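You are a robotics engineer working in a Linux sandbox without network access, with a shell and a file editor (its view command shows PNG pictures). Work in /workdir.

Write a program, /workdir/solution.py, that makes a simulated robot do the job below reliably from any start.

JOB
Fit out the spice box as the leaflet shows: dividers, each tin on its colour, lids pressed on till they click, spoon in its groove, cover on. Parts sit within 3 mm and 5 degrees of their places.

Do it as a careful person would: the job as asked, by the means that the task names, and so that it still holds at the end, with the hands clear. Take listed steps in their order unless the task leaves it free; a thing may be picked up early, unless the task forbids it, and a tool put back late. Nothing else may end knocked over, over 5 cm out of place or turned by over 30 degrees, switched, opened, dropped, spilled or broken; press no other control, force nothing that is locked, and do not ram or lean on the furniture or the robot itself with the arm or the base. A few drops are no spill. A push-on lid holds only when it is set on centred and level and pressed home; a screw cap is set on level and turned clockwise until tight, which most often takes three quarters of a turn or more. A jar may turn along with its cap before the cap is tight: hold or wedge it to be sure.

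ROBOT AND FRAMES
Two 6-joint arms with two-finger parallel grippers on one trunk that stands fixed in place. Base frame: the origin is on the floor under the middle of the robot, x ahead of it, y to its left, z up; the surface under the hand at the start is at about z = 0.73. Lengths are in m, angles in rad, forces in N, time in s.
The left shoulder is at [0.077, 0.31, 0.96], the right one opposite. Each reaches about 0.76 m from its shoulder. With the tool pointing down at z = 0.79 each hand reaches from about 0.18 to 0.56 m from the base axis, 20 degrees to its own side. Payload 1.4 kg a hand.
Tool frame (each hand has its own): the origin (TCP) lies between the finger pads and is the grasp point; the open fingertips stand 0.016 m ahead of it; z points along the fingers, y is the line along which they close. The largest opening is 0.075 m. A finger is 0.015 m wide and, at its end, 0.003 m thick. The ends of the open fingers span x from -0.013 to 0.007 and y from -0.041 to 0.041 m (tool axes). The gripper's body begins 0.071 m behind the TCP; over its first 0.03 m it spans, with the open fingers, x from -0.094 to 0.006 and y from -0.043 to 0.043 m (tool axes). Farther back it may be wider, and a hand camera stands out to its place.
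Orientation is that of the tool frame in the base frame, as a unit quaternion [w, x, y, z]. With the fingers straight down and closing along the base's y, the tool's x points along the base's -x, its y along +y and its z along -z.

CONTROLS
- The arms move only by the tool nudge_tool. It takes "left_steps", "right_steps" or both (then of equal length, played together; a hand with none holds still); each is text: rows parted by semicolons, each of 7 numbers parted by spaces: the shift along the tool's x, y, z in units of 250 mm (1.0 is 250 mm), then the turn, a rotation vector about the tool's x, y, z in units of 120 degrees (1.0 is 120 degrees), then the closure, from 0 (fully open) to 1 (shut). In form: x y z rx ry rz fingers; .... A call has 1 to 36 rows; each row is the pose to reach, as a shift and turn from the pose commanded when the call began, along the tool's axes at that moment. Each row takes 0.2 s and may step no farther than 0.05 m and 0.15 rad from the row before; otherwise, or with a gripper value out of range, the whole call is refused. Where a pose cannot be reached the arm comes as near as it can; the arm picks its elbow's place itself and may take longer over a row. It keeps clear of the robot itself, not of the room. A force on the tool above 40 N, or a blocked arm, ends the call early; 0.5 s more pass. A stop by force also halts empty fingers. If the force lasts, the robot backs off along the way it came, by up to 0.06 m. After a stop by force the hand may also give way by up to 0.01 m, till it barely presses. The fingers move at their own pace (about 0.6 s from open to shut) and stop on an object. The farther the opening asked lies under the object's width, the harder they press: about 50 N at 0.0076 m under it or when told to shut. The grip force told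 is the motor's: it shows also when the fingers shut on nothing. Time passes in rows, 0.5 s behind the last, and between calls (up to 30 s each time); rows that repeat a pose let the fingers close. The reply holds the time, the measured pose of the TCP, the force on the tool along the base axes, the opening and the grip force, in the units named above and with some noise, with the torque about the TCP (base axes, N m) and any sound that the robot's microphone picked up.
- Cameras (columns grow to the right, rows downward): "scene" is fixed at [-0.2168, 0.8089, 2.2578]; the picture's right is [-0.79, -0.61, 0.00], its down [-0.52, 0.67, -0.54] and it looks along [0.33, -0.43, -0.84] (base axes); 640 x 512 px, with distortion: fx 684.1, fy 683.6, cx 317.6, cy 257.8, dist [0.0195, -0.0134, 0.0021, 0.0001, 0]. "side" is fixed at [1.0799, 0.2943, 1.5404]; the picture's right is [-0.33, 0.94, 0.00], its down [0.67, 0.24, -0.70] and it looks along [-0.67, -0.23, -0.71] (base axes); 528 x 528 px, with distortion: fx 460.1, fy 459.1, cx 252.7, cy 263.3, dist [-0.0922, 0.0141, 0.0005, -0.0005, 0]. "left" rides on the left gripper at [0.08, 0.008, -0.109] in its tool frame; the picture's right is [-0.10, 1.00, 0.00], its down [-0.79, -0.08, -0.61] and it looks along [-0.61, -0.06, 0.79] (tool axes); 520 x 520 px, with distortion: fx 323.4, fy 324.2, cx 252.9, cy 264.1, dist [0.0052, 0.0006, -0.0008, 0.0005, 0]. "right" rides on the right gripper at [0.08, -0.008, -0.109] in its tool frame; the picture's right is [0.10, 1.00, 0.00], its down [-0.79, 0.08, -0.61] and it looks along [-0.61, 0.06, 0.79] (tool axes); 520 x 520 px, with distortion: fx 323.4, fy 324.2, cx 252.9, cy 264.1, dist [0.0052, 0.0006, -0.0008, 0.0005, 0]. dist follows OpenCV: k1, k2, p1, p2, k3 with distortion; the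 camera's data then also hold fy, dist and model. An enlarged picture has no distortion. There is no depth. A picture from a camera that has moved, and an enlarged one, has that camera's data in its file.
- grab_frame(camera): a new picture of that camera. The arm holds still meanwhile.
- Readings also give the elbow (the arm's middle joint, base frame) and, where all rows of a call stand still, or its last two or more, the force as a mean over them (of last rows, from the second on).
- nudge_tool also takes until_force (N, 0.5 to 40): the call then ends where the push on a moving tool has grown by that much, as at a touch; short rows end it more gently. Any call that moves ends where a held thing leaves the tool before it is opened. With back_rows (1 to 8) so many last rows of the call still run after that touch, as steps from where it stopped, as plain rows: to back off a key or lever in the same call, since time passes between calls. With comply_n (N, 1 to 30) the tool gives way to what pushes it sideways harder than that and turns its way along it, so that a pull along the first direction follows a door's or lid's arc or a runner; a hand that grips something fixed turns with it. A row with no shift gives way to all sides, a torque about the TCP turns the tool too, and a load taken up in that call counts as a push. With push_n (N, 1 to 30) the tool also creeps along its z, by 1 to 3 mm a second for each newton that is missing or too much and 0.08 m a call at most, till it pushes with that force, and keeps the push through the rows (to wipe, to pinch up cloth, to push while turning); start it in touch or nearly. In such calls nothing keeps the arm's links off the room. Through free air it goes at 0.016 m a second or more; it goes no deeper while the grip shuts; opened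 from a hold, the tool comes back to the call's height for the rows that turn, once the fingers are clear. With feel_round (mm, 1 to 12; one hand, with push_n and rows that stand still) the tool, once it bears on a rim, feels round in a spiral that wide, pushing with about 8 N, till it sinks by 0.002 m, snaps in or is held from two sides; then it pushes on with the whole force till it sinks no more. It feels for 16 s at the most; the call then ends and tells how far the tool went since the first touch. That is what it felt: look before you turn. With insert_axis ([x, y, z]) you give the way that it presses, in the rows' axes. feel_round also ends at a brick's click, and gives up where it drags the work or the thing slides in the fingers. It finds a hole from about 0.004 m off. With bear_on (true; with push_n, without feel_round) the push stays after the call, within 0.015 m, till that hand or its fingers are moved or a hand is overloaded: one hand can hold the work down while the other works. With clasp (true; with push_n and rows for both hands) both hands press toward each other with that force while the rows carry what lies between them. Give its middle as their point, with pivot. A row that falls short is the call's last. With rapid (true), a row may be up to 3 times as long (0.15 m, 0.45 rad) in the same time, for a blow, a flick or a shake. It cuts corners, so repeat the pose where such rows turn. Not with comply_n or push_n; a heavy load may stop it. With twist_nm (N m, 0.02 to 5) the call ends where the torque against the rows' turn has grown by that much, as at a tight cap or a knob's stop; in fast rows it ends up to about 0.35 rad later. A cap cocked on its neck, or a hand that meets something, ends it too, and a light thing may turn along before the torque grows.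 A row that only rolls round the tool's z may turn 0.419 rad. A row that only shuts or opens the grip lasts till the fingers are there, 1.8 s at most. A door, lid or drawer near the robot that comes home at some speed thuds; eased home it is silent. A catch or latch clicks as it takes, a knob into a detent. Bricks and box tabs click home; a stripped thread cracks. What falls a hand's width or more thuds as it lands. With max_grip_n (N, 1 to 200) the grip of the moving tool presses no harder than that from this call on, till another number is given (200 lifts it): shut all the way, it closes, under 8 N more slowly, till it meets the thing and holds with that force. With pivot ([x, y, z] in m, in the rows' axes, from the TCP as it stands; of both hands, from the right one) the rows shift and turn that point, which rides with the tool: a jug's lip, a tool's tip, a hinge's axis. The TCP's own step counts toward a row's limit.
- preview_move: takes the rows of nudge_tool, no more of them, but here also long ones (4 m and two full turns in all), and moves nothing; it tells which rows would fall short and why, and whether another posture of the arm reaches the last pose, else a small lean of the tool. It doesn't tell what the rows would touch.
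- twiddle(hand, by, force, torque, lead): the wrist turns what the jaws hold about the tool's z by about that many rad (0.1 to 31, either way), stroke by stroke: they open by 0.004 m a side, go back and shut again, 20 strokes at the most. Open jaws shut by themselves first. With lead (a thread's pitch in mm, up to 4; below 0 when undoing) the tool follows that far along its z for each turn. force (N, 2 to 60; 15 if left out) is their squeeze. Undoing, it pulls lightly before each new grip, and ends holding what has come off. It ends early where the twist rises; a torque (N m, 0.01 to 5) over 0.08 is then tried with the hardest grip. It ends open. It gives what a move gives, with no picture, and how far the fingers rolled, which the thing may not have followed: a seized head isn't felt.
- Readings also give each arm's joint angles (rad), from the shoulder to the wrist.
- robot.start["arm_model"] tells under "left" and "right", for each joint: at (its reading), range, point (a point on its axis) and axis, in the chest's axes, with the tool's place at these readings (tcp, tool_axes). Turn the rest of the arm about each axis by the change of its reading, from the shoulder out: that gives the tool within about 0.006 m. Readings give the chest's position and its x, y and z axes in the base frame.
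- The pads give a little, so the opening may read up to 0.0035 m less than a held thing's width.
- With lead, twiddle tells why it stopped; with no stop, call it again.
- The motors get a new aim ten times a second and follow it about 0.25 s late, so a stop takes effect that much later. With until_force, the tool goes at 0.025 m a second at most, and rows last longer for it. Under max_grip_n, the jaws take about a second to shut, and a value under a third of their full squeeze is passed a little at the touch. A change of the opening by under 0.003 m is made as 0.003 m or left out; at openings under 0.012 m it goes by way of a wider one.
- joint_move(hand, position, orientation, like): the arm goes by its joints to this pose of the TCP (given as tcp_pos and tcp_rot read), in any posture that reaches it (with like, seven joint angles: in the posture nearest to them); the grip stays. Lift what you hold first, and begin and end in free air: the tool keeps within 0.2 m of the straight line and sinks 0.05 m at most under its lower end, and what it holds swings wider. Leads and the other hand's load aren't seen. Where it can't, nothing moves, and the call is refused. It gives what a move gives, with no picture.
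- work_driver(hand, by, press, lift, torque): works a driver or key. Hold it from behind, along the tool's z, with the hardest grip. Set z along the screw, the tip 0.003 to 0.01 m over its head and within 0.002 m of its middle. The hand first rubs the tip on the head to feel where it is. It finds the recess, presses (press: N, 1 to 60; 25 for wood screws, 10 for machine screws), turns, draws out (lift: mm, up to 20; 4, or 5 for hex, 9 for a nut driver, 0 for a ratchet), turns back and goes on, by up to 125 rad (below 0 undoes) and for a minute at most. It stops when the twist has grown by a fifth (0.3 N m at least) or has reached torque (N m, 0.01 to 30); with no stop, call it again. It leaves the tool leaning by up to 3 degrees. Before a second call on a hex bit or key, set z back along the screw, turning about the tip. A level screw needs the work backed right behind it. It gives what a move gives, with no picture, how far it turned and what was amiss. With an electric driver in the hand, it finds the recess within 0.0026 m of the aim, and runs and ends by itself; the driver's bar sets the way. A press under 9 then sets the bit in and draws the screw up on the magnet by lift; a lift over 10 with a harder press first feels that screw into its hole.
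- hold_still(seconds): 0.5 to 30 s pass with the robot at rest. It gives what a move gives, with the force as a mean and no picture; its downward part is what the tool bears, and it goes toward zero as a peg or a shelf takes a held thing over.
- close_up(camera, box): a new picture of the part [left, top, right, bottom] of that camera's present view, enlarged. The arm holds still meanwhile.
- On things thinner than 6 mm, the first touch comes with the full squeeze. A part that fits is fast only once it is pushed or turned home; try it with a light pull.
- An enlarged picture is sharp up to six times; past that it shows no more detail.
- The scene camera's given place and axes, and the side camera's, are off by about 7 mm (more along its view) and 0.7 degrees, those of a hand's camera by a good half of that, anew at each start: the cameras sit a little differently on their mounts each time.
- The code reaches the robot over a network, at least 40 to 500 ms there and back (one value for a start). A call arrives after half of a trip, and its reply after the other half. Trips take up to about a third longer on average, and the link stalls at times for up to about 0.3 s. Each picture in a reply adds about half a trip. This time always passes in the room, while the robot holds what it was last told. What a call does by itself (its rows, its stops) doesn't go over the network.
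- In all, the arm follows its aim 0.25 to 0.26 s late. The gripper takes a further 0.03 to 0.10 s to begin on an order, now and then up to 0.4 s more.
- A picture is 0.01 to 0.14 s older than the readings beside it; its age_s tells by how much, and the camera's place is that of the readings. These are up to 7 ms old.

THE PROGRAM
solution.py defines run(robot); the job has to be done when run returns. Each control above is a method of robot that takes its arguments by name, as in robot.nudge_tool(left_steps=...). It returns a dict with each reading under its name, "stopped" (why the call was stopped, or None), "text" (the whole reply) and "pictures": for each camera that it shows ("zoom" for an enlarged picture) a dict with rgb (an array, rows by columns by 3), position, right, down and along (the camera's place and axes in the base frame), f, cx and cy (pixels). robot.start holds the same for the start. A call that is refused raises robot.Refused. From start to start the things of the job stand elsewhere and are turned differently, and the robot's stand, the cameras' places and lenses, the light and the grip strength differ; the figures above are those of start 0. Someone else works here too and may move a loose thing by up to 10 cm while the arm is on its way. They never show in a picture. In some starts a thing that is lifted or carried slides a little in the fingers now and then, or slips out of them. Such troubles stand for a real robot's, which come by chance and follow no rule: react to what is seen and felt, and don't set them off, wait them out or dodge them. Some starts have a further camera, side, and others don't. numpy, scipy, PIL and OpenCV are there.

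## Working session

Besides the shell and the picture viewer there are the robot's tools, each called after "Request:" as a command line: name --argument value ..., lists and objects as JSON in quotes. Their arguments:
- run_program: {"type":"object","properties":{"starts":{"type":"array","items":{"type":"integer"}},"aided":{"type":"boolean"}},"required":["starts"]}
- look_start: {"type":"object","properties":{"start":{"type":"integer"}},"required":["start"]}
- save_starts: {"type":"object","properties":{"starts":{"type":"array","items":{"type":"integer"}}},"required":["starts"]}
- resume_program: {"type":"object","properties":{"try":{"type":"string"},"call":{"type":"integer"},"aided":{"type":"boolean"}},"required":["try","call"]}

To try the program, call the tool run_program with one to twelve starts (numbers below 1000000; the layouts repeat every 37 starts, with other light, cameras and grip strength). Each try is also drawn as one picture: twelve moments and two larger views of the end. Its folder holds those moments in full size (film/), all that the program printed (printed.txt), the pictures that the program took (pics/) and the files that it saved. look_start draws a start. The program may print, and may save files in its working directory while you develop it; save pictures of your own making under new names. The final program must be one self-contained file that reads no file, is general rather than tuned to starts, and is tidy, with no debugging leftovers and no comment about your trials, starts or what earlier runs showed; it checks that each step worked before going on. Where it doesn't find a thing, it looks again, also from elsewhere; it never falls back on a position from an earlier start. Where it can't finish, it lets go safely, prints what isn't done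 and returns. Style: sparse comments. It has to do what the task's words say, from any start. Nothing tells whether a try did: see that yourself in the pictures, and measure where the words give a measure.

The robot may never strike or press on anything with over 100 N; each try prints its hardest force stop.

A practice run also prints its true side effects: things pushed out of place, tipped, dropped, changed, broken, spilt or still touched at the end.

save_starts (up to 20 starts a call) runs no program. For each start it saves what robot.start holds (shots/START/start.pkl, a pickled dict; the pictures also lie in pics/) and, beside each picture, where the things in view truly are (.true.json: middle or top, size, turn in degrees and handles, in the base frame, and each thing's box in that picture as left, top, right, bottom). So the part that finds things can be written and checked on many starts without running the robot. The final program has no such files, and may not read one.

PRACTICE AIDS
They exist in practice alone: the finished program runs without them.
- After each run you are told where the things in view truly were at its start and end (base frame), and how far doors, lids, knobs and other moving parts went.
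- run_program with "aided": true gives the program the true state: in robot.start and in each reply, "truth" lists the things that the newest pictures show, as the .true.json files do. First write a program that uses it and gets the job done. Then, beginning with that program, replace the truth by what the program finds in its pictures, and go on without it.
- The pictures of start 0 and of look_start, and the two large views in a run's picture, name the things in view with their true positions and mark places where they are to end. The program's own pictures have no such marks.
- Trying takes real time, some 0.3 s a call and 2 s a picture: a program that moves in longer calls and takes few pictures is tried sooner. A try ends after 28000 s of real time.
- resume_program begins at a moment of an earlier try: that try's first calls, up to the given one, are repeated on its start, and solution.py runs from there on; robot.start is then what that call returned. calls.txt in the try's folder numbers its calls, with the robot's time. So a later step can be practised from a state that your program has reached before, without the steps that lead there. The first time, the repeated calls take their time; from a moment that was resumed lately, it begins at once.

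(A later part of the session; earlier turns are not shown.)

Request:
run_program --starts '[179,180,181,182,183,184]'

```text
start 179: the program ran to its end; ended at 157 s after 65 calls; force stops 0; side effects: none; picture: runs/072_start179/film.png
truly, at the start (base frame, m): spice box middle [0.419, 0.202, 0.749], turned -177.0 degrees; long divider middle [0.274, 0.39, 0.749], turned -80.0 degrees; short divider middle [0.24, 0.385, 0.749], turned -80.0 degrees; short divider middle [0.207, 0.379, 0.749], turned -80.0 degrees; cardamom tin middle [0.424, -0.318, 0.751], turned 91.0 degrees; ginger tin middle [0.295, 0.041, 0.751], turned 112.0 degrees; cinnamon tin middle [0.367, -0.251, 0.751], turned -98.0 degrees; cloves tin middle [0.624, -0.221, 0.751], turned 178.0 degrees; pepper tin middle [0.274, -0.041, 0.751], turned -50.0 degrees; fennel tin middle [0.211, -0.144, 0.751], turned 164.0 degrees; steel spice spoon middle [0.266, 0.167, 0.733], turned -85.0 degrees; spice box cover middle [0.425, 0.443, 0.768], turned 84.0 degrees; tin lid middle [0.52, -0.221, 0.742], turned -69.0 degrees; tin lid middle [0.403, -0.016, 0.742], turned -132.0 degrees; tin lid middle [0.29, -0.136, 0.742], turned -120.0 degrees; tin lid middle [0.484, 0.018, 0.742], turned -101.0 degrees
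truly, at the end (base frame, m): spice box middle [0.419, 0.202, 0.749], turned -177.0 degrees; long divider middle [0.274, 0.39, 0.749], turned -80.0 degrees; short divider middle [0.24, 0.385, 0.749], turned -80.0 degrees; short divider middle [0.207, 0.379, 0.749], turned -80.0 degrees; cardamom tin middle [0.424, -0.318, 0.751], turned 91.0 degrees; ginger tin middle [0.295, 0.041, 0.751], turned 112.0 degrees; cinnamon tin middle [0.367, -0.251, 0.751], turned -98.0 degrees; cloves tin middle [0.624, -0.221, 0.751], turned 178.0 degrees; pepper tin middle [0.274, -0.041, 0.751], turned -50.0 degrees; fennel tin middle [0.211, -0.144, 0.751], turned 164.0 degrees; steel spice spoon middle [0.266, 0.167, 0.733], turned -85.0 degrees; spice box cover middle [0.425, 0.443, 0.768], turned 84.0 degrees; tin lid middle [0.52, -0.221, 0.742], turned -69.0 degrees; tin lid middle [0.403, -0.016, 0.742], turned -132.0 degrees; tin lid middle [0.448, -0.08, 0.742], turned -15.0 degrees; tin lid middle [0.484, 0.018, 0.742], turned -101.0 degrees
S@41 no pose
no pose

start 180: the program ran to its end; ended at 265 s after 94 calls; force stops 0; side effects: none; picture: runs/072_start180/film.png
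truly, at the start (base frame, m): spice box middle [0.508, 0.171, 0.749], turned 4.0 degrees; long divider middle [0.37, 0.404, 0.749], turned -92.0 degrees; short divider middle [0.336, 0.405, 0.749], turned -92.0 degrees; short divider middle [0.302, 0.405, 0.749], turned -92.0 degrees; cardamom tin middle [0.388, -0.111, 0.751], turned 45.0 degrees; ginger tin middle [0.416, -0.006, 0.751], turned -42.0 degrees; cinnamon tin middle [0.295, -0.051, 0.751], turned 93.0 degrees; cloves tin middle [0.422, -0.304, 0.751], turned -139.0 degrees; pepper tin middle [0.518, -0.048, 0.751], turned -84.0 degrees; fennel tin middle [0.329, 0.043, 0.751], turned -77.0 degrees; steel spice spoon middle [0.338, 0.247, 0.744], turned -138.0 degrees; spice box cover middle [0.534, 0.446, 0.768], turned 94.0 degrees; tin lid middle [0.529, -0.293, 0.742], turned -28.0 degrees; tin lid middle [0.725, -0.214, 0.742], turned 64.0 degrees; tin lid middle [0.338, -0.226, 0.742], turned -45.0 degrees; tin lid middle [0.595, -0.041, 0.742], turned -100.0 degrees
truly, at the end (base frame, m): spice box middle [0.508, 0.171, 0.749], turned 4.0 degrees; long divider middle [0.37, 0.404, 0.749], turned -92.0 degrees; short divider middle [0.336, 0.405, 0.749], turned -92.0 degrees; short divider middle [0.302, 0.405, 0.749], turned -92.0 degrees; cardamom tin middle [0.388, -0.111, 0.751], turned 45.0 degrees; ginger tin middle [0.416, -0.006, 0.751], turned -42.0 degrees; cinnamon tin middle [0.295, -0.051, 0.751], turned 93.0 degrees; cloves tin middle [0.422, -0.304, 0.751], turned -139.0 degrees; pepper tin middle [0.518, -0.048, 0.751], turned -84.0 degrees; fennel tin middle [0.329, 0.043, 0.751], turned -77.0 degrees; steel spice spoon middle [0.338, 0.247, 0.744], turned -138.0 degrees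; spice box cover middle [0.534, 0.446, 0.768], turned 94.0 degrees; tin lid middle [0.529, -0.293, 0.742], turned -28.0 degrees; tin lid middle [0.725, -0.214, 0.742], turned 64.0 degrees; tin lid middle [0.064, 0.165, 0.058], turned 29.0 degrees; tin lid middle [0.595, -0.041, 0.742], turned -100.0 degrees
S@41 T the lid of the yellow tin was not found
T the lid of the green tin is not where it was

start 181: the program ran to its end; ended at 258 s after 94 calls; force stops 0; side effects: none; picture: runs/072_start181/film.png
truly, at the start (base frame, m): spice box middle [0.409, 0.168, 0.749], turned 89.0 degrees; long divider middle [0.326, 0.378, 0.749], turned -91.0 degrees; short divider middle [0.292, 0.379, 0.749], turned -91.0 degrees; short divider middle [0.258, 0.379, 0.749], turned -91.0 degrees; cardamom tin middle [0.36, -0.098, 0.751], turned -146.0 degrees; ginger tin middle [0.317, -0.011, 0.751], turned 0.0 degrees; cinnamon tin middle [0.29, -0.212, 0.751], turned -168.0 degrees; cloves tin middle [0.254, -0.1, 0.751], turned 131.0 degrees; pepper tin middle [0.301, -0.31, 0.751], turned -100.0 degrees; fennel tin middle [0.422, -0.013, 0.751], turned 180.0 degrees; steel spice spoon middle [0.242, 0.203, 0.733], turned -76.0 degrees; spice box cover middle [0.481, 0.415, 0.768], turned 88.0 degrees; tin lid middle [0.378, -0.252, 0.742], turned 105.0 degrees; tin lid middle [0.514, -0.124, 0.742], turned -31.0 degrees; tin lid middle [0.483, -0.328, 0.742], turned -8.0 degrees; tin lid middle [0.502, 0.017, 0.742], turned -102.0 degrees
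truly, at the end (base frame, m): spice box middle [0.409, 0.168, 0.749], turned 89.0 degrees; long divider middle [0.326, 0.378, 0.749], turned -91.0 degrees; short divider middle [0.292, 0.379, 0.749], turned -91.0 degrees; short divider middle [0.258, 0.379, 0.749], turned -91.0 degrees; cardamom tin middle [0.36, -0.098, 0.751], turned -146.0 degrees; ginger tin middle [0.317, -0.011, 0.751], turned 0.0 degrees; cinnamon tin middle [0.29, -0.212, 0.751], turned -168.0 degrees; cloves tin middle [0.254, -0.1, 0.751], turned 131.0 degrees; pepper tin middle [0.301, -0.31, 0.751], turned -100.0 degrees; fennel tin middle [0.422, -0.013, 0.751], turned 180.0 degrees; steel spice spoon middle [0.242, 0.203, 0.733], turned -76.0 degrees; spice box cover middle [0.481, 0.415, 0.768], turned 88.0 degrees; tin lid middle [0.627, -0.017, 0.742], turned 171.0 degrees; tin lid middle [0.549, -0.058, 0.743], turned 121.0 degrees; tin lid middle [0.483, -0.328, 0.742], turned -8.0 degrees; tin lid middle [0.502, 0.017, 0.742], turned -102.0 degrees
S@41 found tilt 178 F@57 T the lid of the yellow tin is out of reach refound 176 T the lid of the yellow tin is out of reach refound 176 T the lid of the yellow tin is out of reach refound 176 T the lid of the yellow tin is out of reach refound 176 T the lid of the yellow tin is out of reach 
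found tilt 0 F@93

start 182: the program ran to its end; ended at 288 s after 104 calls; force stops 0; side effects: none; picture: runs/072_start182/film.png
truly, at the start (base frame, m): spice box middle [0.477, 0.09, 0.749], turned -90.0 degrees; long divider middle [0.398, 0.344, 0.749], turned -77.0 degrees; short divider middle [0.365, 0.336, 0.749], turned -77.0 degrees; short divider middle [0.332, 0.328, 0.749], turned -77.0 degrees; cardamom tin middle [0.441, -0.392, 0.751], turned -137.0 degrees; ginger tin middle [0.402, -0.114, 0.751], turned 28.0 degrees; cinnamon tin middle [0.331, -0.364, 0.751], turned -6.0 degrees; cloves tin middle [0.553, -0.41, 0.751], turned 116.0 degrees; pepper tin middle [0.32, -0.064, 0.751], turned 142.0 degrees; fennel tin middle [0.488, -0.117, 0.751], turned -33.0 degrees; steel spice spoon middle [0.317, 0.02, 0.737], turned 8.0 degrees; spice box cover middle [0.53, 0.368, 0.768], turned -89.0 degrees; tin lid middle [0.402, -0.205, 0.742], turned 75.0 degrees; tin lid middle [0.469, -0.302, 0.742], turned -142.0 degrees; tin lid middle [0.599, -0.246, 0.742], turned -5.0 degrees; tin lid middle [0.618, 0.028, 0.742], turned 0.0 degrees
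truly, at the end (base frame, m): spice box middle [0.477, 0.09, 0.749], turned -90.0 degrees; long divider middle [0.398, 0.344, 0.749], turned -77.0 degrees; short divider middle [0.365, 0.336, 0.749], turned -77.0 degrees; short divider middle [0.332, 0.328, 0.749], turned -77.0 degrees; cardamom tin middle [0.441, -0.392, 0.751], turned -137.0 degrees; ginger tin middle [0.402, -0.114, 0.751], turned 28.0 degrees; cinnamon tin middle [0.331, -0.364, 0.751], turned -6.0 degrees; cloves tin middle [0.553, -0.41, 0.751], turned 116.0 degrees; pepper tin middle [0.32, -0.064, 0.751], turned 142.0 degrees; fennel tin middle [0.488, -0.117, 0.751], turned -33.0 degrees; steel spice spoon middle [0.317, 0.02, 0.737], turned 8.0 degrees; spice box cover middle [0.53, 0.368, 0.768], turned -89.0 degrees; tin lid middle [0.311, 0.182, 0.743], turned 110.0 degrees; tin lid middle [0.469, -0.302, 0.742], turned -142.0 degrees; tin lid middle [0.599, -0.246, 0.742], turned -5.0 degrees; tin lid middle [0.618, 0.028, 0.742], turned 0.0 degrees
S@41 found tilt 144 F@59 T the lid of the blue tin is out of reach refound 142 T the lid of the blue tin is out of reach refound 141 T the lid of the blue tin is out of reach refound 142 T the lid of the blue tin is out of reach refound 142 T the lid of the blue tin is out of reach 
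found tilt 0 F@103

start 183: the program ran to its end; ended at 195 s after 71 calls; force stops 0; side effects: none; picture: runs/072_start183/film.png
truly, at the start (base frame, m): spice box middle [0.468, 0.082, 0.749], turned -80.0 degrees; long divider middle [0.34, 0.372, 0.749], turned -83.0 degrees; short divider middle [0.306, 0.368, 0.749], turned -83.0 degrees; short divider middle [0.272, 0.364, 0.749], turned -83.0 degrees; cardamom tin middle [0.449, -0.169, 0.751], turned 148.0 degrees; ginger tin middle [0.312, 0.225, 0.751], turned -116.0 degrees; cinnamon tin middle [0.292, -0.036, 0.751], turned -111.0 degrees; cloves tin middle [0.35, -0.295, 0.751], turned 107.0 degrees; pepper tin middle [0.358, -0.167, 0.751], turned 17.0 degrees; fennel tin middle [0.369, -0.075, 0.751], turned -82.0 degrees; steel spice spoon middle [0.266, 0.088, 0.738], turned -151.0 degrees; spice box cover middle [0.477, 0.383, 0.768], turned -90.0 degrees; tin lid middle [0.447, -0.083, 0.742], turned 96.0 degrees; tin lid middle [0.469, -0.251, 0.742], turned -169.0 degrees; tin lid middle [0.227, -0.346, 0.742], turned 53.0 degrees; tin lid middle [0.657, -0.235, 0.742], turned 121.0 degrees
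truly, at the end (base frame, m): spice box middle [0.468, 0.082, 0.749], turned -80.0 degrees; long divider middle [0.34, 0.372, 0.749], turned -83.0 degrees; short divider middle [0.306, 0.368, 0.749], turned -83.0 degrees; short divider middle [0.272, 0.364, 0.749], turned -83.0 degrees; cardamom tin middle [0.449, -0.169, 0.751], turned 148.0 degrees; ginger tin middle [0.312, 0.225, 0.751], turned -116.0 degrees; cinnamon tin middle [0.292, -0.036, 0.751], turned -111.0 degrees; cloves tin middle [0.35, -0.295, 0.751], turned 107.0 degrees; pepper tin middle [0.358, -0.167, 0.751], turned 17.0 degrees; fennel tin middle [0.369, -0.075, 0.751], turned -82.0 degrees; steel spice spoon middle [0.266, 0.088, 0.738], turned -151.0 degrees; spice box cover middle [0.477, 0.383, 0.768], turned -90.0 degrees; tin lid middle [0.485, -0.073, 0.742], turned 6.0 degrees; tin lid middle [0.339, 0.018, 0.742], turned 40.0 degrees; tin lid middle [0.227, -0.346, 0.742], turned 53.0 degrees; tin lid middle [0.657, -0.235, 0.742], turned 121.0 degrees
S@41 found tilt 0 F@57 
no pose

start 184: the program ran to its end; ended at 311 s after 111 calls; force stops 0; side effects: none; picture: runs/072_start184/film.png
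truly, at the start (base frame, m): spice box middle [0.516, 0.166, 0.749], turned -4.0 degrees; long divider middle [0.387, 0.418, 0.749], turned -67.0 degrees; short divider middle [0.356, 0.404, 0.749], turned -67.0 degrees; short divider middle [0.325, 0.39, 0.749], turned -67.0 degrees; cardamom tin middle [0.333, 0.037, 0.751], turned 170.0 degrees; ginger tin middle [0.509, -0.164, 0.751], turned 177.0 degrees; cinnamon tin middle [0.384, -0.178, 0.751], turned 129.0 degrees; cloves tin middle [0.582, -0.134, 0.751], turned -75.0 degrees; pepper tin middle [0.469, -0.327, 0.751], turned -147.0 degrees; fennel tin middle [0.327, -0.089, 0.751], turned 5.0 degrees; steel spice spoon middle [0.383, 0.225, 0.733], turned -88.0 degrees; spice box cover middle [0.543, 0.439, 0.768], turned -90.0 degrees; tin lid middle [0.508, 0.016, 0.742], turned -125.0 degrees; tin lid middle [0.299, -0.172, 0.742], turned 34.0 degrees; tin lid middle [0.414, -0.086, 0.742], turned 28.0 degrees; tin lid middle [0.683, -0.228, 0.742], turned -96.0 degrees
truly, at the end (base frame, m): spice box middle [0.516, 0.166, 0.749], turned -4.0 degrees; long divider middle [0.387, 0.418, 0.749], turned -67.0 degrees; short divider middle [0.356, 0.404, 0.749], turned -67.0 degrees; short divider middle [0.325, 0.39, 0.749], turned -67.0 degrees; cardamom tin middle [0.333, 0.037, 0.751], turned 170.0 degrees; ginger tin middle [0.509, -0.164, 0.751], turned 177.0 degrees; cinnamon tin middle [0.384, -0.178, 0.751], turned 129.0 degrees; cloves tin middle [0.583, -0.134, 0.751], turned -75.0 degrees; pepper tin middle [0.469, -0.327, 0.751], turned -147.0 degrees; fennel tin middle [0.327, -0.089, 0.751], turned 5.0 degrees; steel spice spoon middle [0.383, 0.225, 0.733], turned -88.0 degrees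; spice box cover middle [0.543, 0.439, 0.768], turned -90.0 degrees; tin lid middle [0.508, 0.016, 0.742], turned -125.0 degrees; tin lid middle [0.294, 0.177, 0.742], turned 151.0 degrees; tin lid middle [0.524, -0.084, 0.742], turned -96.0 degrees; tin lid middle [0.683, -0.228, 0.742], turned -96.0 degrees
S@41 found tilt 0 F@59 
T the lid of the black tin was not found
```

```bash
cd /workdir && cp final.py solution.py && for s in 180 181 182 184; do echo == $s; grep -v "guess" runs/072_start$s/notes.txt | cut -c1-170 | head -60; done
```

```text
== 180
survey ['rac49', 'red57', 'yel57', 'gre69', 'blu75', 'bla56', 'pur66', 'lid91', 'lid91', 'lid90', 'lid84', 'lid84', 'lid80', 'spo55', 'cov52']
 seen 0.92/65 0.0 1.8 1.3 -0.0 0.0 0.0 z -1.7 c 43
 seen 0.93/65 0.5 -0.4 1.0 -0.0 -0.0 0.0 z -0.7 c 45
 down -0.2 [-0.6, 0.3, 1.2]
 trim 0 0.3 -1.1 0.2 0.1
 grip 0.0133 55.0
DROP tilt 116.9172404025274 [311.8 314.8 845.2] c 48
 find lid of the yellow tin 0 2 0.00 0.00 False c 56
 find lid of the yellow tin 1 4 0.00 0.00 False c 60
 find lid of the yellow tin 2 6 0.00 0.00 False c 64
 find lid of the yellow tin 3 8 0.23 0.00 False c 68
 find lid of the yellow tin 4 10 0.23 0.00 False c 72
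 find lid of the yellow tin 5 12 0.00 0.00 False c 77
 find lid of the yellow tin 6 14 0.00 0.00 False c 81
 find lid of the yellow tin 7 16 0.00 0.00 False c 85
 find lid of the yellow tin 8 18 0.00 0.00 False c 89
TROUBLE the lid of the yellow tin was not found c 89
 seen 0.06/5 11.4 9.7 -0.0 -0.0 0.0 -0.0 z -1.4 c 92
TROUBLE the lid of the green tin is not where it was c 92
== 181
survey ['rac57', 'red50', 'yel59', 'gre66', 'blu62', 'bla63', 'pur56', 'lid95', 'lid94', 'lid93', 'lid93', 'lid90', 'lid90', 'spo82', 'cov58']
 seen 1.00/83 -0.6 0.3 -0.5 0.0 0.0 0.0 z -2.6 c 43
 seen 0.80/56 0.5 -0.7 0.5 0.0 0.0 0.0 z -2.1 c 45
 down 0.7 [-0.8, 0.3, 4.3]
 trim 0 -0.2 -0.8 -0.7 -0.0
 grip 0.0133 54.8
DROP tilt 116.69634226196672 [571.2 -50.1 845.5] c 49
 find lid of the yellow tin 0 2 0.00 0.53 True c 56
TROUBLE the lid of the yellow tin is out of reach c 57
 find lid of the yellow tin 0 2 0.00 0.56 True c 62
TROUBLE the lid of the yellow tin is out of reach c 62
 find lid of the yellow tin 0 2 0.00 0.58 True c 67
TROUBLE the lid of the yellow tin is out of reach c 67
 find lid of the yellow tin 0 2 0.00 0.60 True c 72
TROUBLE the lid of the yellow tin is out of reach c 72
 find lid of the yellow tin 0 2 0.00 0.59 True c 77
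TROUBLE the lid of the yellow tin is out of reach c 77
 seen 0.99/68 2.2 1.4 0.1 -0.0 0.0 0.0 z -1.4 c 80
 seen 0.87/62 -0.0 -0.7 -0.0 -0.0 0.0 0.0 z -1.5 c 82
 down 0.4 [-3.6, 0.5, 2.6]
 trim 0 -0.3 -0.7 -0.5 -0.2
 grip 0.0133 55.3
DROP tilt 116.69435722111355 [574.6 -49.  843.8] c 85
 find lid of the green tin 0 2 0.78 0.74 False c 92
== 182
survey ['rac58', 'red68', 'yel69', 'gre68', 'blu62', 'bla64', 'pur58', 'lid94', 'lid91', 'lid90', 'lid89', 'lid86', 'lid82', 'spo87', 'cov52']
 seen 0.99/71 2.1 -1.1 -1.0 0.0 0.0 -0.0 z -2.8 c 43
 seen 0.85/60 0.2 1.3 0.5 0.0 0.0 0.0 z -2.4 c 45
 down 1.1 [-4.6, -0.2, 4.9]
 trim 0 0.6 0.4 -1.9 -0.2
 grip 0.0134 60.4
DROP tilt 116.85609717917838 [332.7 213.6 847.8] c 50
 find lid of the blue tin 0 2 0.00 0.63 True c 58
TROUBLE the lid of the blue tin is out of reach c 59
 find lid of the blue tin 0 2 0.21 0.63 True c 64
TROUBLE the lid of the blue tin is out of reach c 64
 find lid of the blue tin 0 2 0.00 0.63 True c 69
TROUBLE the lid of the blue tin is out of reach c 69
 find lid of the blue tin 0 2 0.24 0.66 True c 74
TROUBLE the lid of the blue tin is out of reach c 74
 find lid of the blue tin 0 2 0.00 0.65 True c 79
TROUBLE the lid of the blue tin is out of reach c 79
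 seen 0.97/74 0.6 0.7 -1.7 0.0 0.0 0.0 z -3.0 c 83
 seen 0.84/56 1.0 -0.7 -1.1 0.0 0.0 0.0 z -4.2 c 85
 down 2.1 [-8.7, 1.3, 4.2]
 trim 6 -0.3 -1.4 -1.7 0.1
 grip 0.0132 60.1
DROP tilt 116.27385152000413 [ 624.7 -153.4  846.1] c 95
 find lid of the red tin 0 2 0.93 0.85 False c 102
== 184
survey ['rac55', 'red59', 'yel49', 'gre73', 'blu65', 'bla51', 'pur52', 'lid94', 'lid91', 'lid87', 'lid85', 'lid84', 'lid83', 'spo87', 'cov55']
 seen 0.99/74 0.6 0.3 -0.8 0.0 0.0 -0.0 z -2.8 c 43
 seen 0.94/68 -1.2 -1.1 0.4 0.0 -0.0 0.0 z -2.4 c 45
 down 0.3 [-1.7, 1.8, 2.4]
 trim 1 -0.1 -0.8 -0.0 -0.1
 grip 0.0133 56.7
DROP tilt 116.75485100799251 [521.3 -98.2 844.7] c 50
 find lid of the green tin 0 2 0.93 0.86 False c 58
 seen 0.94/67 2.6 -0.1 -1.2 -0.0 0.0 0.0 z -1.5 c 61
 seen 0.90/63 0.8 0.0 -1.3 0.0 0.0 -0.0 z -2.8 c 63
 down 1.5 [0.3, -0.9, 5.4]
 trim 0 -0.0 -1.1 -3.3 0.2
 grip 0.0131 56.8
DROP tilt 116.92432554692219 [333.8 205.7 849.4] c 68
 find lid of the black tin 0 2 0.00 0.00 False c 76
 find lid of the black tin 1 4 0.00 0.00 False c 80
 find lid of the black tin 2 6 0.00 0.00 False c 84
 find lid of the black tin 3 8 0.00 0.00 False c 88
 find lid of the black tin 4 10 0.00 0.00 False c 92
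 find lid of the black tin 5 12 0.00 0.00 False c 97
 find lid of the black tin 6 14 0.00 0.00 False c 101
 find lid of the black tin 7 16 0.00 0.00 False c 105
 find lid of the black tin 8 18 0.00 0.00 False c 109
TROUBLE the lid of the black tin was not found c 109
```

```bash
cd /workdir && cat tmp/tile.py | head -20; ls runs/072_start181/pics | tail -30; ls runs/072_start184/pics | tail -22 | head -6;  ls runs/072_start182/pics | tail -22; grep -A12 "DROP" runs/072_start181/notes.txt | cut -c1-150 | head -40; grep -A14 "DROP" runs/072_start184/notes.txt | cut -c1-150 | tail -16
```

```text
import sys, cv2, numpy as np
out=sys.argv[1]; cols=int(sys.argv[2]); W=int(sys.argv[3]); fs=sys.argv[4:]
T=[]
for f in fs:
    im=cv2.imread(f); sc=W/max(im.shape[:2]); im=cv2.resize(im,None,fx=sc,fy=sc,interpolation=cv2.INTER_AREA if sc<1 else cv2.INTER_CUBIC)
    T.append((im,f))
H=max(t.shape[0] for t,_ in T)
U=[]
for im,f in T:
    t=np.zeros((H,W,3),np.uint8); t[:im.shape[0],:im.shape[1]]=im[:H,:W]
    cv2.putText(t,f.split('/')[-1][:-4],(3,15),0,0.5,(0,255,255),1); U.append(t)
while len(U)%cols: U.append(np.zeros((H,W,3),np.uint8))
cv2.imwrite(out,np.vstack([np.hstack(U[i:i+cols]) for i in range(0,len(U),cols)]))
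056_right.json
056_right.png
068_right.json
068_right.png
071_right.json
071_right.png
077_right.json
077_right.png
079_right.json
079_right.png
083_right.json
083_right.png
085_right.json
085_right.png
089_right.json
089_right.png
091_right.json
091_right.png
095_right.json
095_right.png
097_right.json
097_right.png
101_right.json
101_right.png
103_right.json
103_right.png
113_right.json
113_right.png
115_right.json
115_right.png
110_left.json
110_left.png
113_left.json
113_left.png
115_left.json
115_left.png
082_left.json
082_left.png
086_left.json
086_left.png
088_left.json
088_left.png
092_left.json
092_left.png
094_left.json
094_left.png
098_left.json
098_left.png
100_left.json
100_left.png
105_right.json
105_right.png
108_right.json
108_right.png
124_right.json
124_right.png
127_right.json
127_right.png
DROP tilt 116.69634226196672 [571.2 -50.1 845.5] c 49
   guess 0.82 0.00 gap -17 [717.4 -64.6  58.5] tilt 97 0.28/43 0.44/58
   guess 0.81 0.00 gap -25 [737.1 -54.5  53.5] tilt 109 0.29/46 0.28/23
   guess 0.80 0.26 gap -14 [719.7 -67.1  66.5] tilt 118 0.37/58 0.30/36
   guess 0.80 0.53 gap 2 [537.6 -60.9  26. ] tilt 178 0.64/99 0.77/118
   guess 0.74 0.00 gap 18 [539.  -58.7  16.3] tilt 16 0.30/28 0.38/38
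   guess 0.70 0.14 gap 6 [538.1 -64.6  20. ] tilt 51 0.27/14 0.21/19
   guess 0.67 0.00 gap 24 [534.6 -61.5  20.7] tilt 11 0.34/34 0.51/51
   guess 0.67 0.00 gap 16 [535.8 -67.1  21.8] tilt 31 0.28/26 0.30/28
   guess 0.62 0.00 gap 30 [529.9 -64.   30.1] tilt 19 0.30/30 0.32/29
   guess 0.62 0.00 gap 26 [537.6 -61.3  17.7] tilt 1 0.79/80 0.80/80
 find lid of the yellow tin 0 2 0.00 0.53 True c 56
TROUBLE the lid of the yellow tin is out of reach c 57
--
DROP tilt 116.69435722111355 [574.6 -49.  843.8] c 85
   guess 0.70 0.56 gap -2 [621.  -18.9   2.6] tilt 2 0.93/93 0.82/82
   guess 0.92 0.46 gap 1 [547.3 -57.5  24.7] tilt 149 0.53/83 0.54/85
   guess 0.91 0.42 gap 2 [545.9 -60.1  25.5] tilt 152 0.47/74 0.49/77
   guess 0.94 0.74 gap -2 [620.8 -19.1   3. ] tilt 3 0.92/90 0.82/83
   guess 0.84 0.38 gap -2 [621.6 -23.2   1.8] tilt 12 0.52/48 0.47/47
   guess 0.83 0.51 gap -1 [619.  -18.8   3.1] tilt 7 0.68/65 0.67/63
   guess 0.81 0.25 gap 4 [615.3 -26.   10. ] tilt 15 0.35/33 0.34/34
   guess 0.73 0.16 gap 1 [625.5 -34.2  16.3] tilt 52 0.21/20 0.26/26
   guess 0.71 0.15 gap -2 [608.1  -9.1  15.9] tilt 60 0.25/23 0.23/12
 find lid of the green tin 0 2 0.78 0.74 False c 92
--
DROP tilt 116.92432554692219 [333.8 205.7 849.4] c 68
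   guess 0.91 0.00 gap 47 [246.9 116.4  69.8] tilt 145 0.10/15 0.50/3
   guess 0.90 0.00 gap 34 [249.  105.3  57.3] tilt 143 0.12/18 0.00/0
   guess 0.89 0.00 gap 25 [249.4  97.6  47.7] tilt 144 0.10/16 0.00/0
   guess 0.89 0.08 gap 13 [250.8  86.8  35.8] tilt 142 0.10/16 0.00/0
   guess 0.65 0.00 gap 76 [240.6 146.8 101. ] tilt 88 0.17/19 0.55/16
   guess 0.63 0.00 gap 98 [238.6 151.8 111.7] tilt 49 0.04/4 0.24/11
   guess 0.61 0.00 gap 67 [247.8 141.3  91.5] tilt 85 0.08/8 0.36/5
   guess 0.59 0.00 gap 90 [242.1 153.2 106.6] tilt 56 0.09/9 0.18/8
   guess 0.58 0.00 gap 25 [309.1 171.9  20.2] tilt 8 0.54/54 0.69/70
   guess 0.56 0.00 gap 93 [247.4 153.3 111.3] tilt 61 0.08/8 0.17/8
 find lid of the black tin 0 2 0.00 0.00 False c 76
   guess 0.87 0.00 gap -11 [204.4 373.8  12.6] tilt 134 0.00/0 0.31/43
   guess 0.86 0.27 gap 0 [204.6 379.1  24.6] tilt 132 0.00/0 0.36/47
   guess 0.86 0.00 gap 17 [205.  386.7  42.2] tilt 128 0.00/0 0.38/47
```

```bash
cd /workdir && ls runs/072_start181/pics | grep png | tr '\n' ' '; echo; ls runs/072_start184/pics | grep png | tr '\n' ' '; echo; ls runs/072_start182/pics | grep png | tr '\n' ' '; ls runs/072_start18[124]/d0*.png; ./py tmp/tile.py tmp/a.png 2 900 runs/072_start181/d0056.png runs/072_start181/d0092.png runs/072_start182/d0058.png runs/072_start184/d0076.png
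```

```text
000_left.png 000_right.png 000_scene.png 000_side.png 001_left.png 002_right.png 005_left.png 008_left.png 010_left.png 013_left.png 015_left.png 018_left.png 020_left.png 023_left.png 025_left.png 029_right.png 031_right.png 034_right.png 037_right.png 039_right.png 042_right.png 044_right.png 047_right.png 049_right.png 054_right.png 056_right.png 068_right.png 071_right.png 077_right.png 079_right.png 083_right.png 085_right.png 089_right.png 091_right.png 095_right.png 097_right.png 101_right.png 103_right.png 113_right.png 115_right.png 
000_left.png 000_right.png 000_scene.png 000_side.png 001_left.png 002_right.png 006_left.png 008_left.png 010_left.png 013_left.png 016_left.png 018_left.png 021_left.png 023_left.png 026_left.png 030_right.png 032_right.png 035_right.png 037_right.png 040_right.png 042_right.png 045_right.png 047_right.png 050_right.png 054_left.png 056_left.png 071_right.png 073_right.png 077_right.png 080_right.png 093_left.png 095_left.png 098_left.png 100_left.png 103_left.png 105_left.png 108_left.png 110_left.png 113_left.png 115_left.png 119_right.png 121_right.png 124_right.png 126_right.png 129_right.png 131_right.png 134_right.png 136_right.png 
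000_left.png 000_right.png 000_scene.png 000_side.png 001_left.png 002_right.png 006_left.png 008_left.png 011_left.png 013_left.png 016_left.png 019_left.png 021_left.png 024_left.png 026_left.png 030_right.png 033_right.png 035_right.png 038_right.png 040_right.png 043_right.png 045_right.png 048_right.png 050_right.png 055_right.png 057_right.png 072_left.png 074_left.png 080_left.png 082_left.png 086_left.png 088_left.png 092_left.png 094_left.png 098_left.png 100_left.png 105_right.png 108_right.png 124_right.png 127_right.png runs/072_start181/d0043.png
runs/072_start181/d0045.png
runs/072_start181/d0056.png
runs/072_start181/d0062.png
runs/072_start181/d0067.png
runs/072_start181/d0072.png
runs/072_start181/d0077.png
runs/072_start181/d0080.png
runs/072_start181/d0082.png
runs/072_start181/d0092.png
runs/072_start182/d0043.png
runs/072_start182/d0045.png
runs/072_start182/d0058.png
runs/072_start182/d0064.png
runs/072_start182/d0069.png
runs/072_start182/d0074.png
runs/072_start182/d0079.png
runs/072_start182/d0083.png
runs/072_start182/d0085.png
runs/072_start182/d0102.png
runs/072_start184/d0043.png
runs/072_start184/d0045.png
runs/072_start184/d0058.png
runs/072_start184/d0061.png
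runs/072_start184/d0063.png
runs/072_start184/d0076.png
runs/072_start184/d0080.png
runs/072_start184/d0084.png
runs/072_start184/d0088.png
runs/072_start184/d0092.png
runs/072_start184/d0097.png
runs/072_start184/d0101.png
runs/072_start184/d0105.png
runs/072_start184/d0109.png
```

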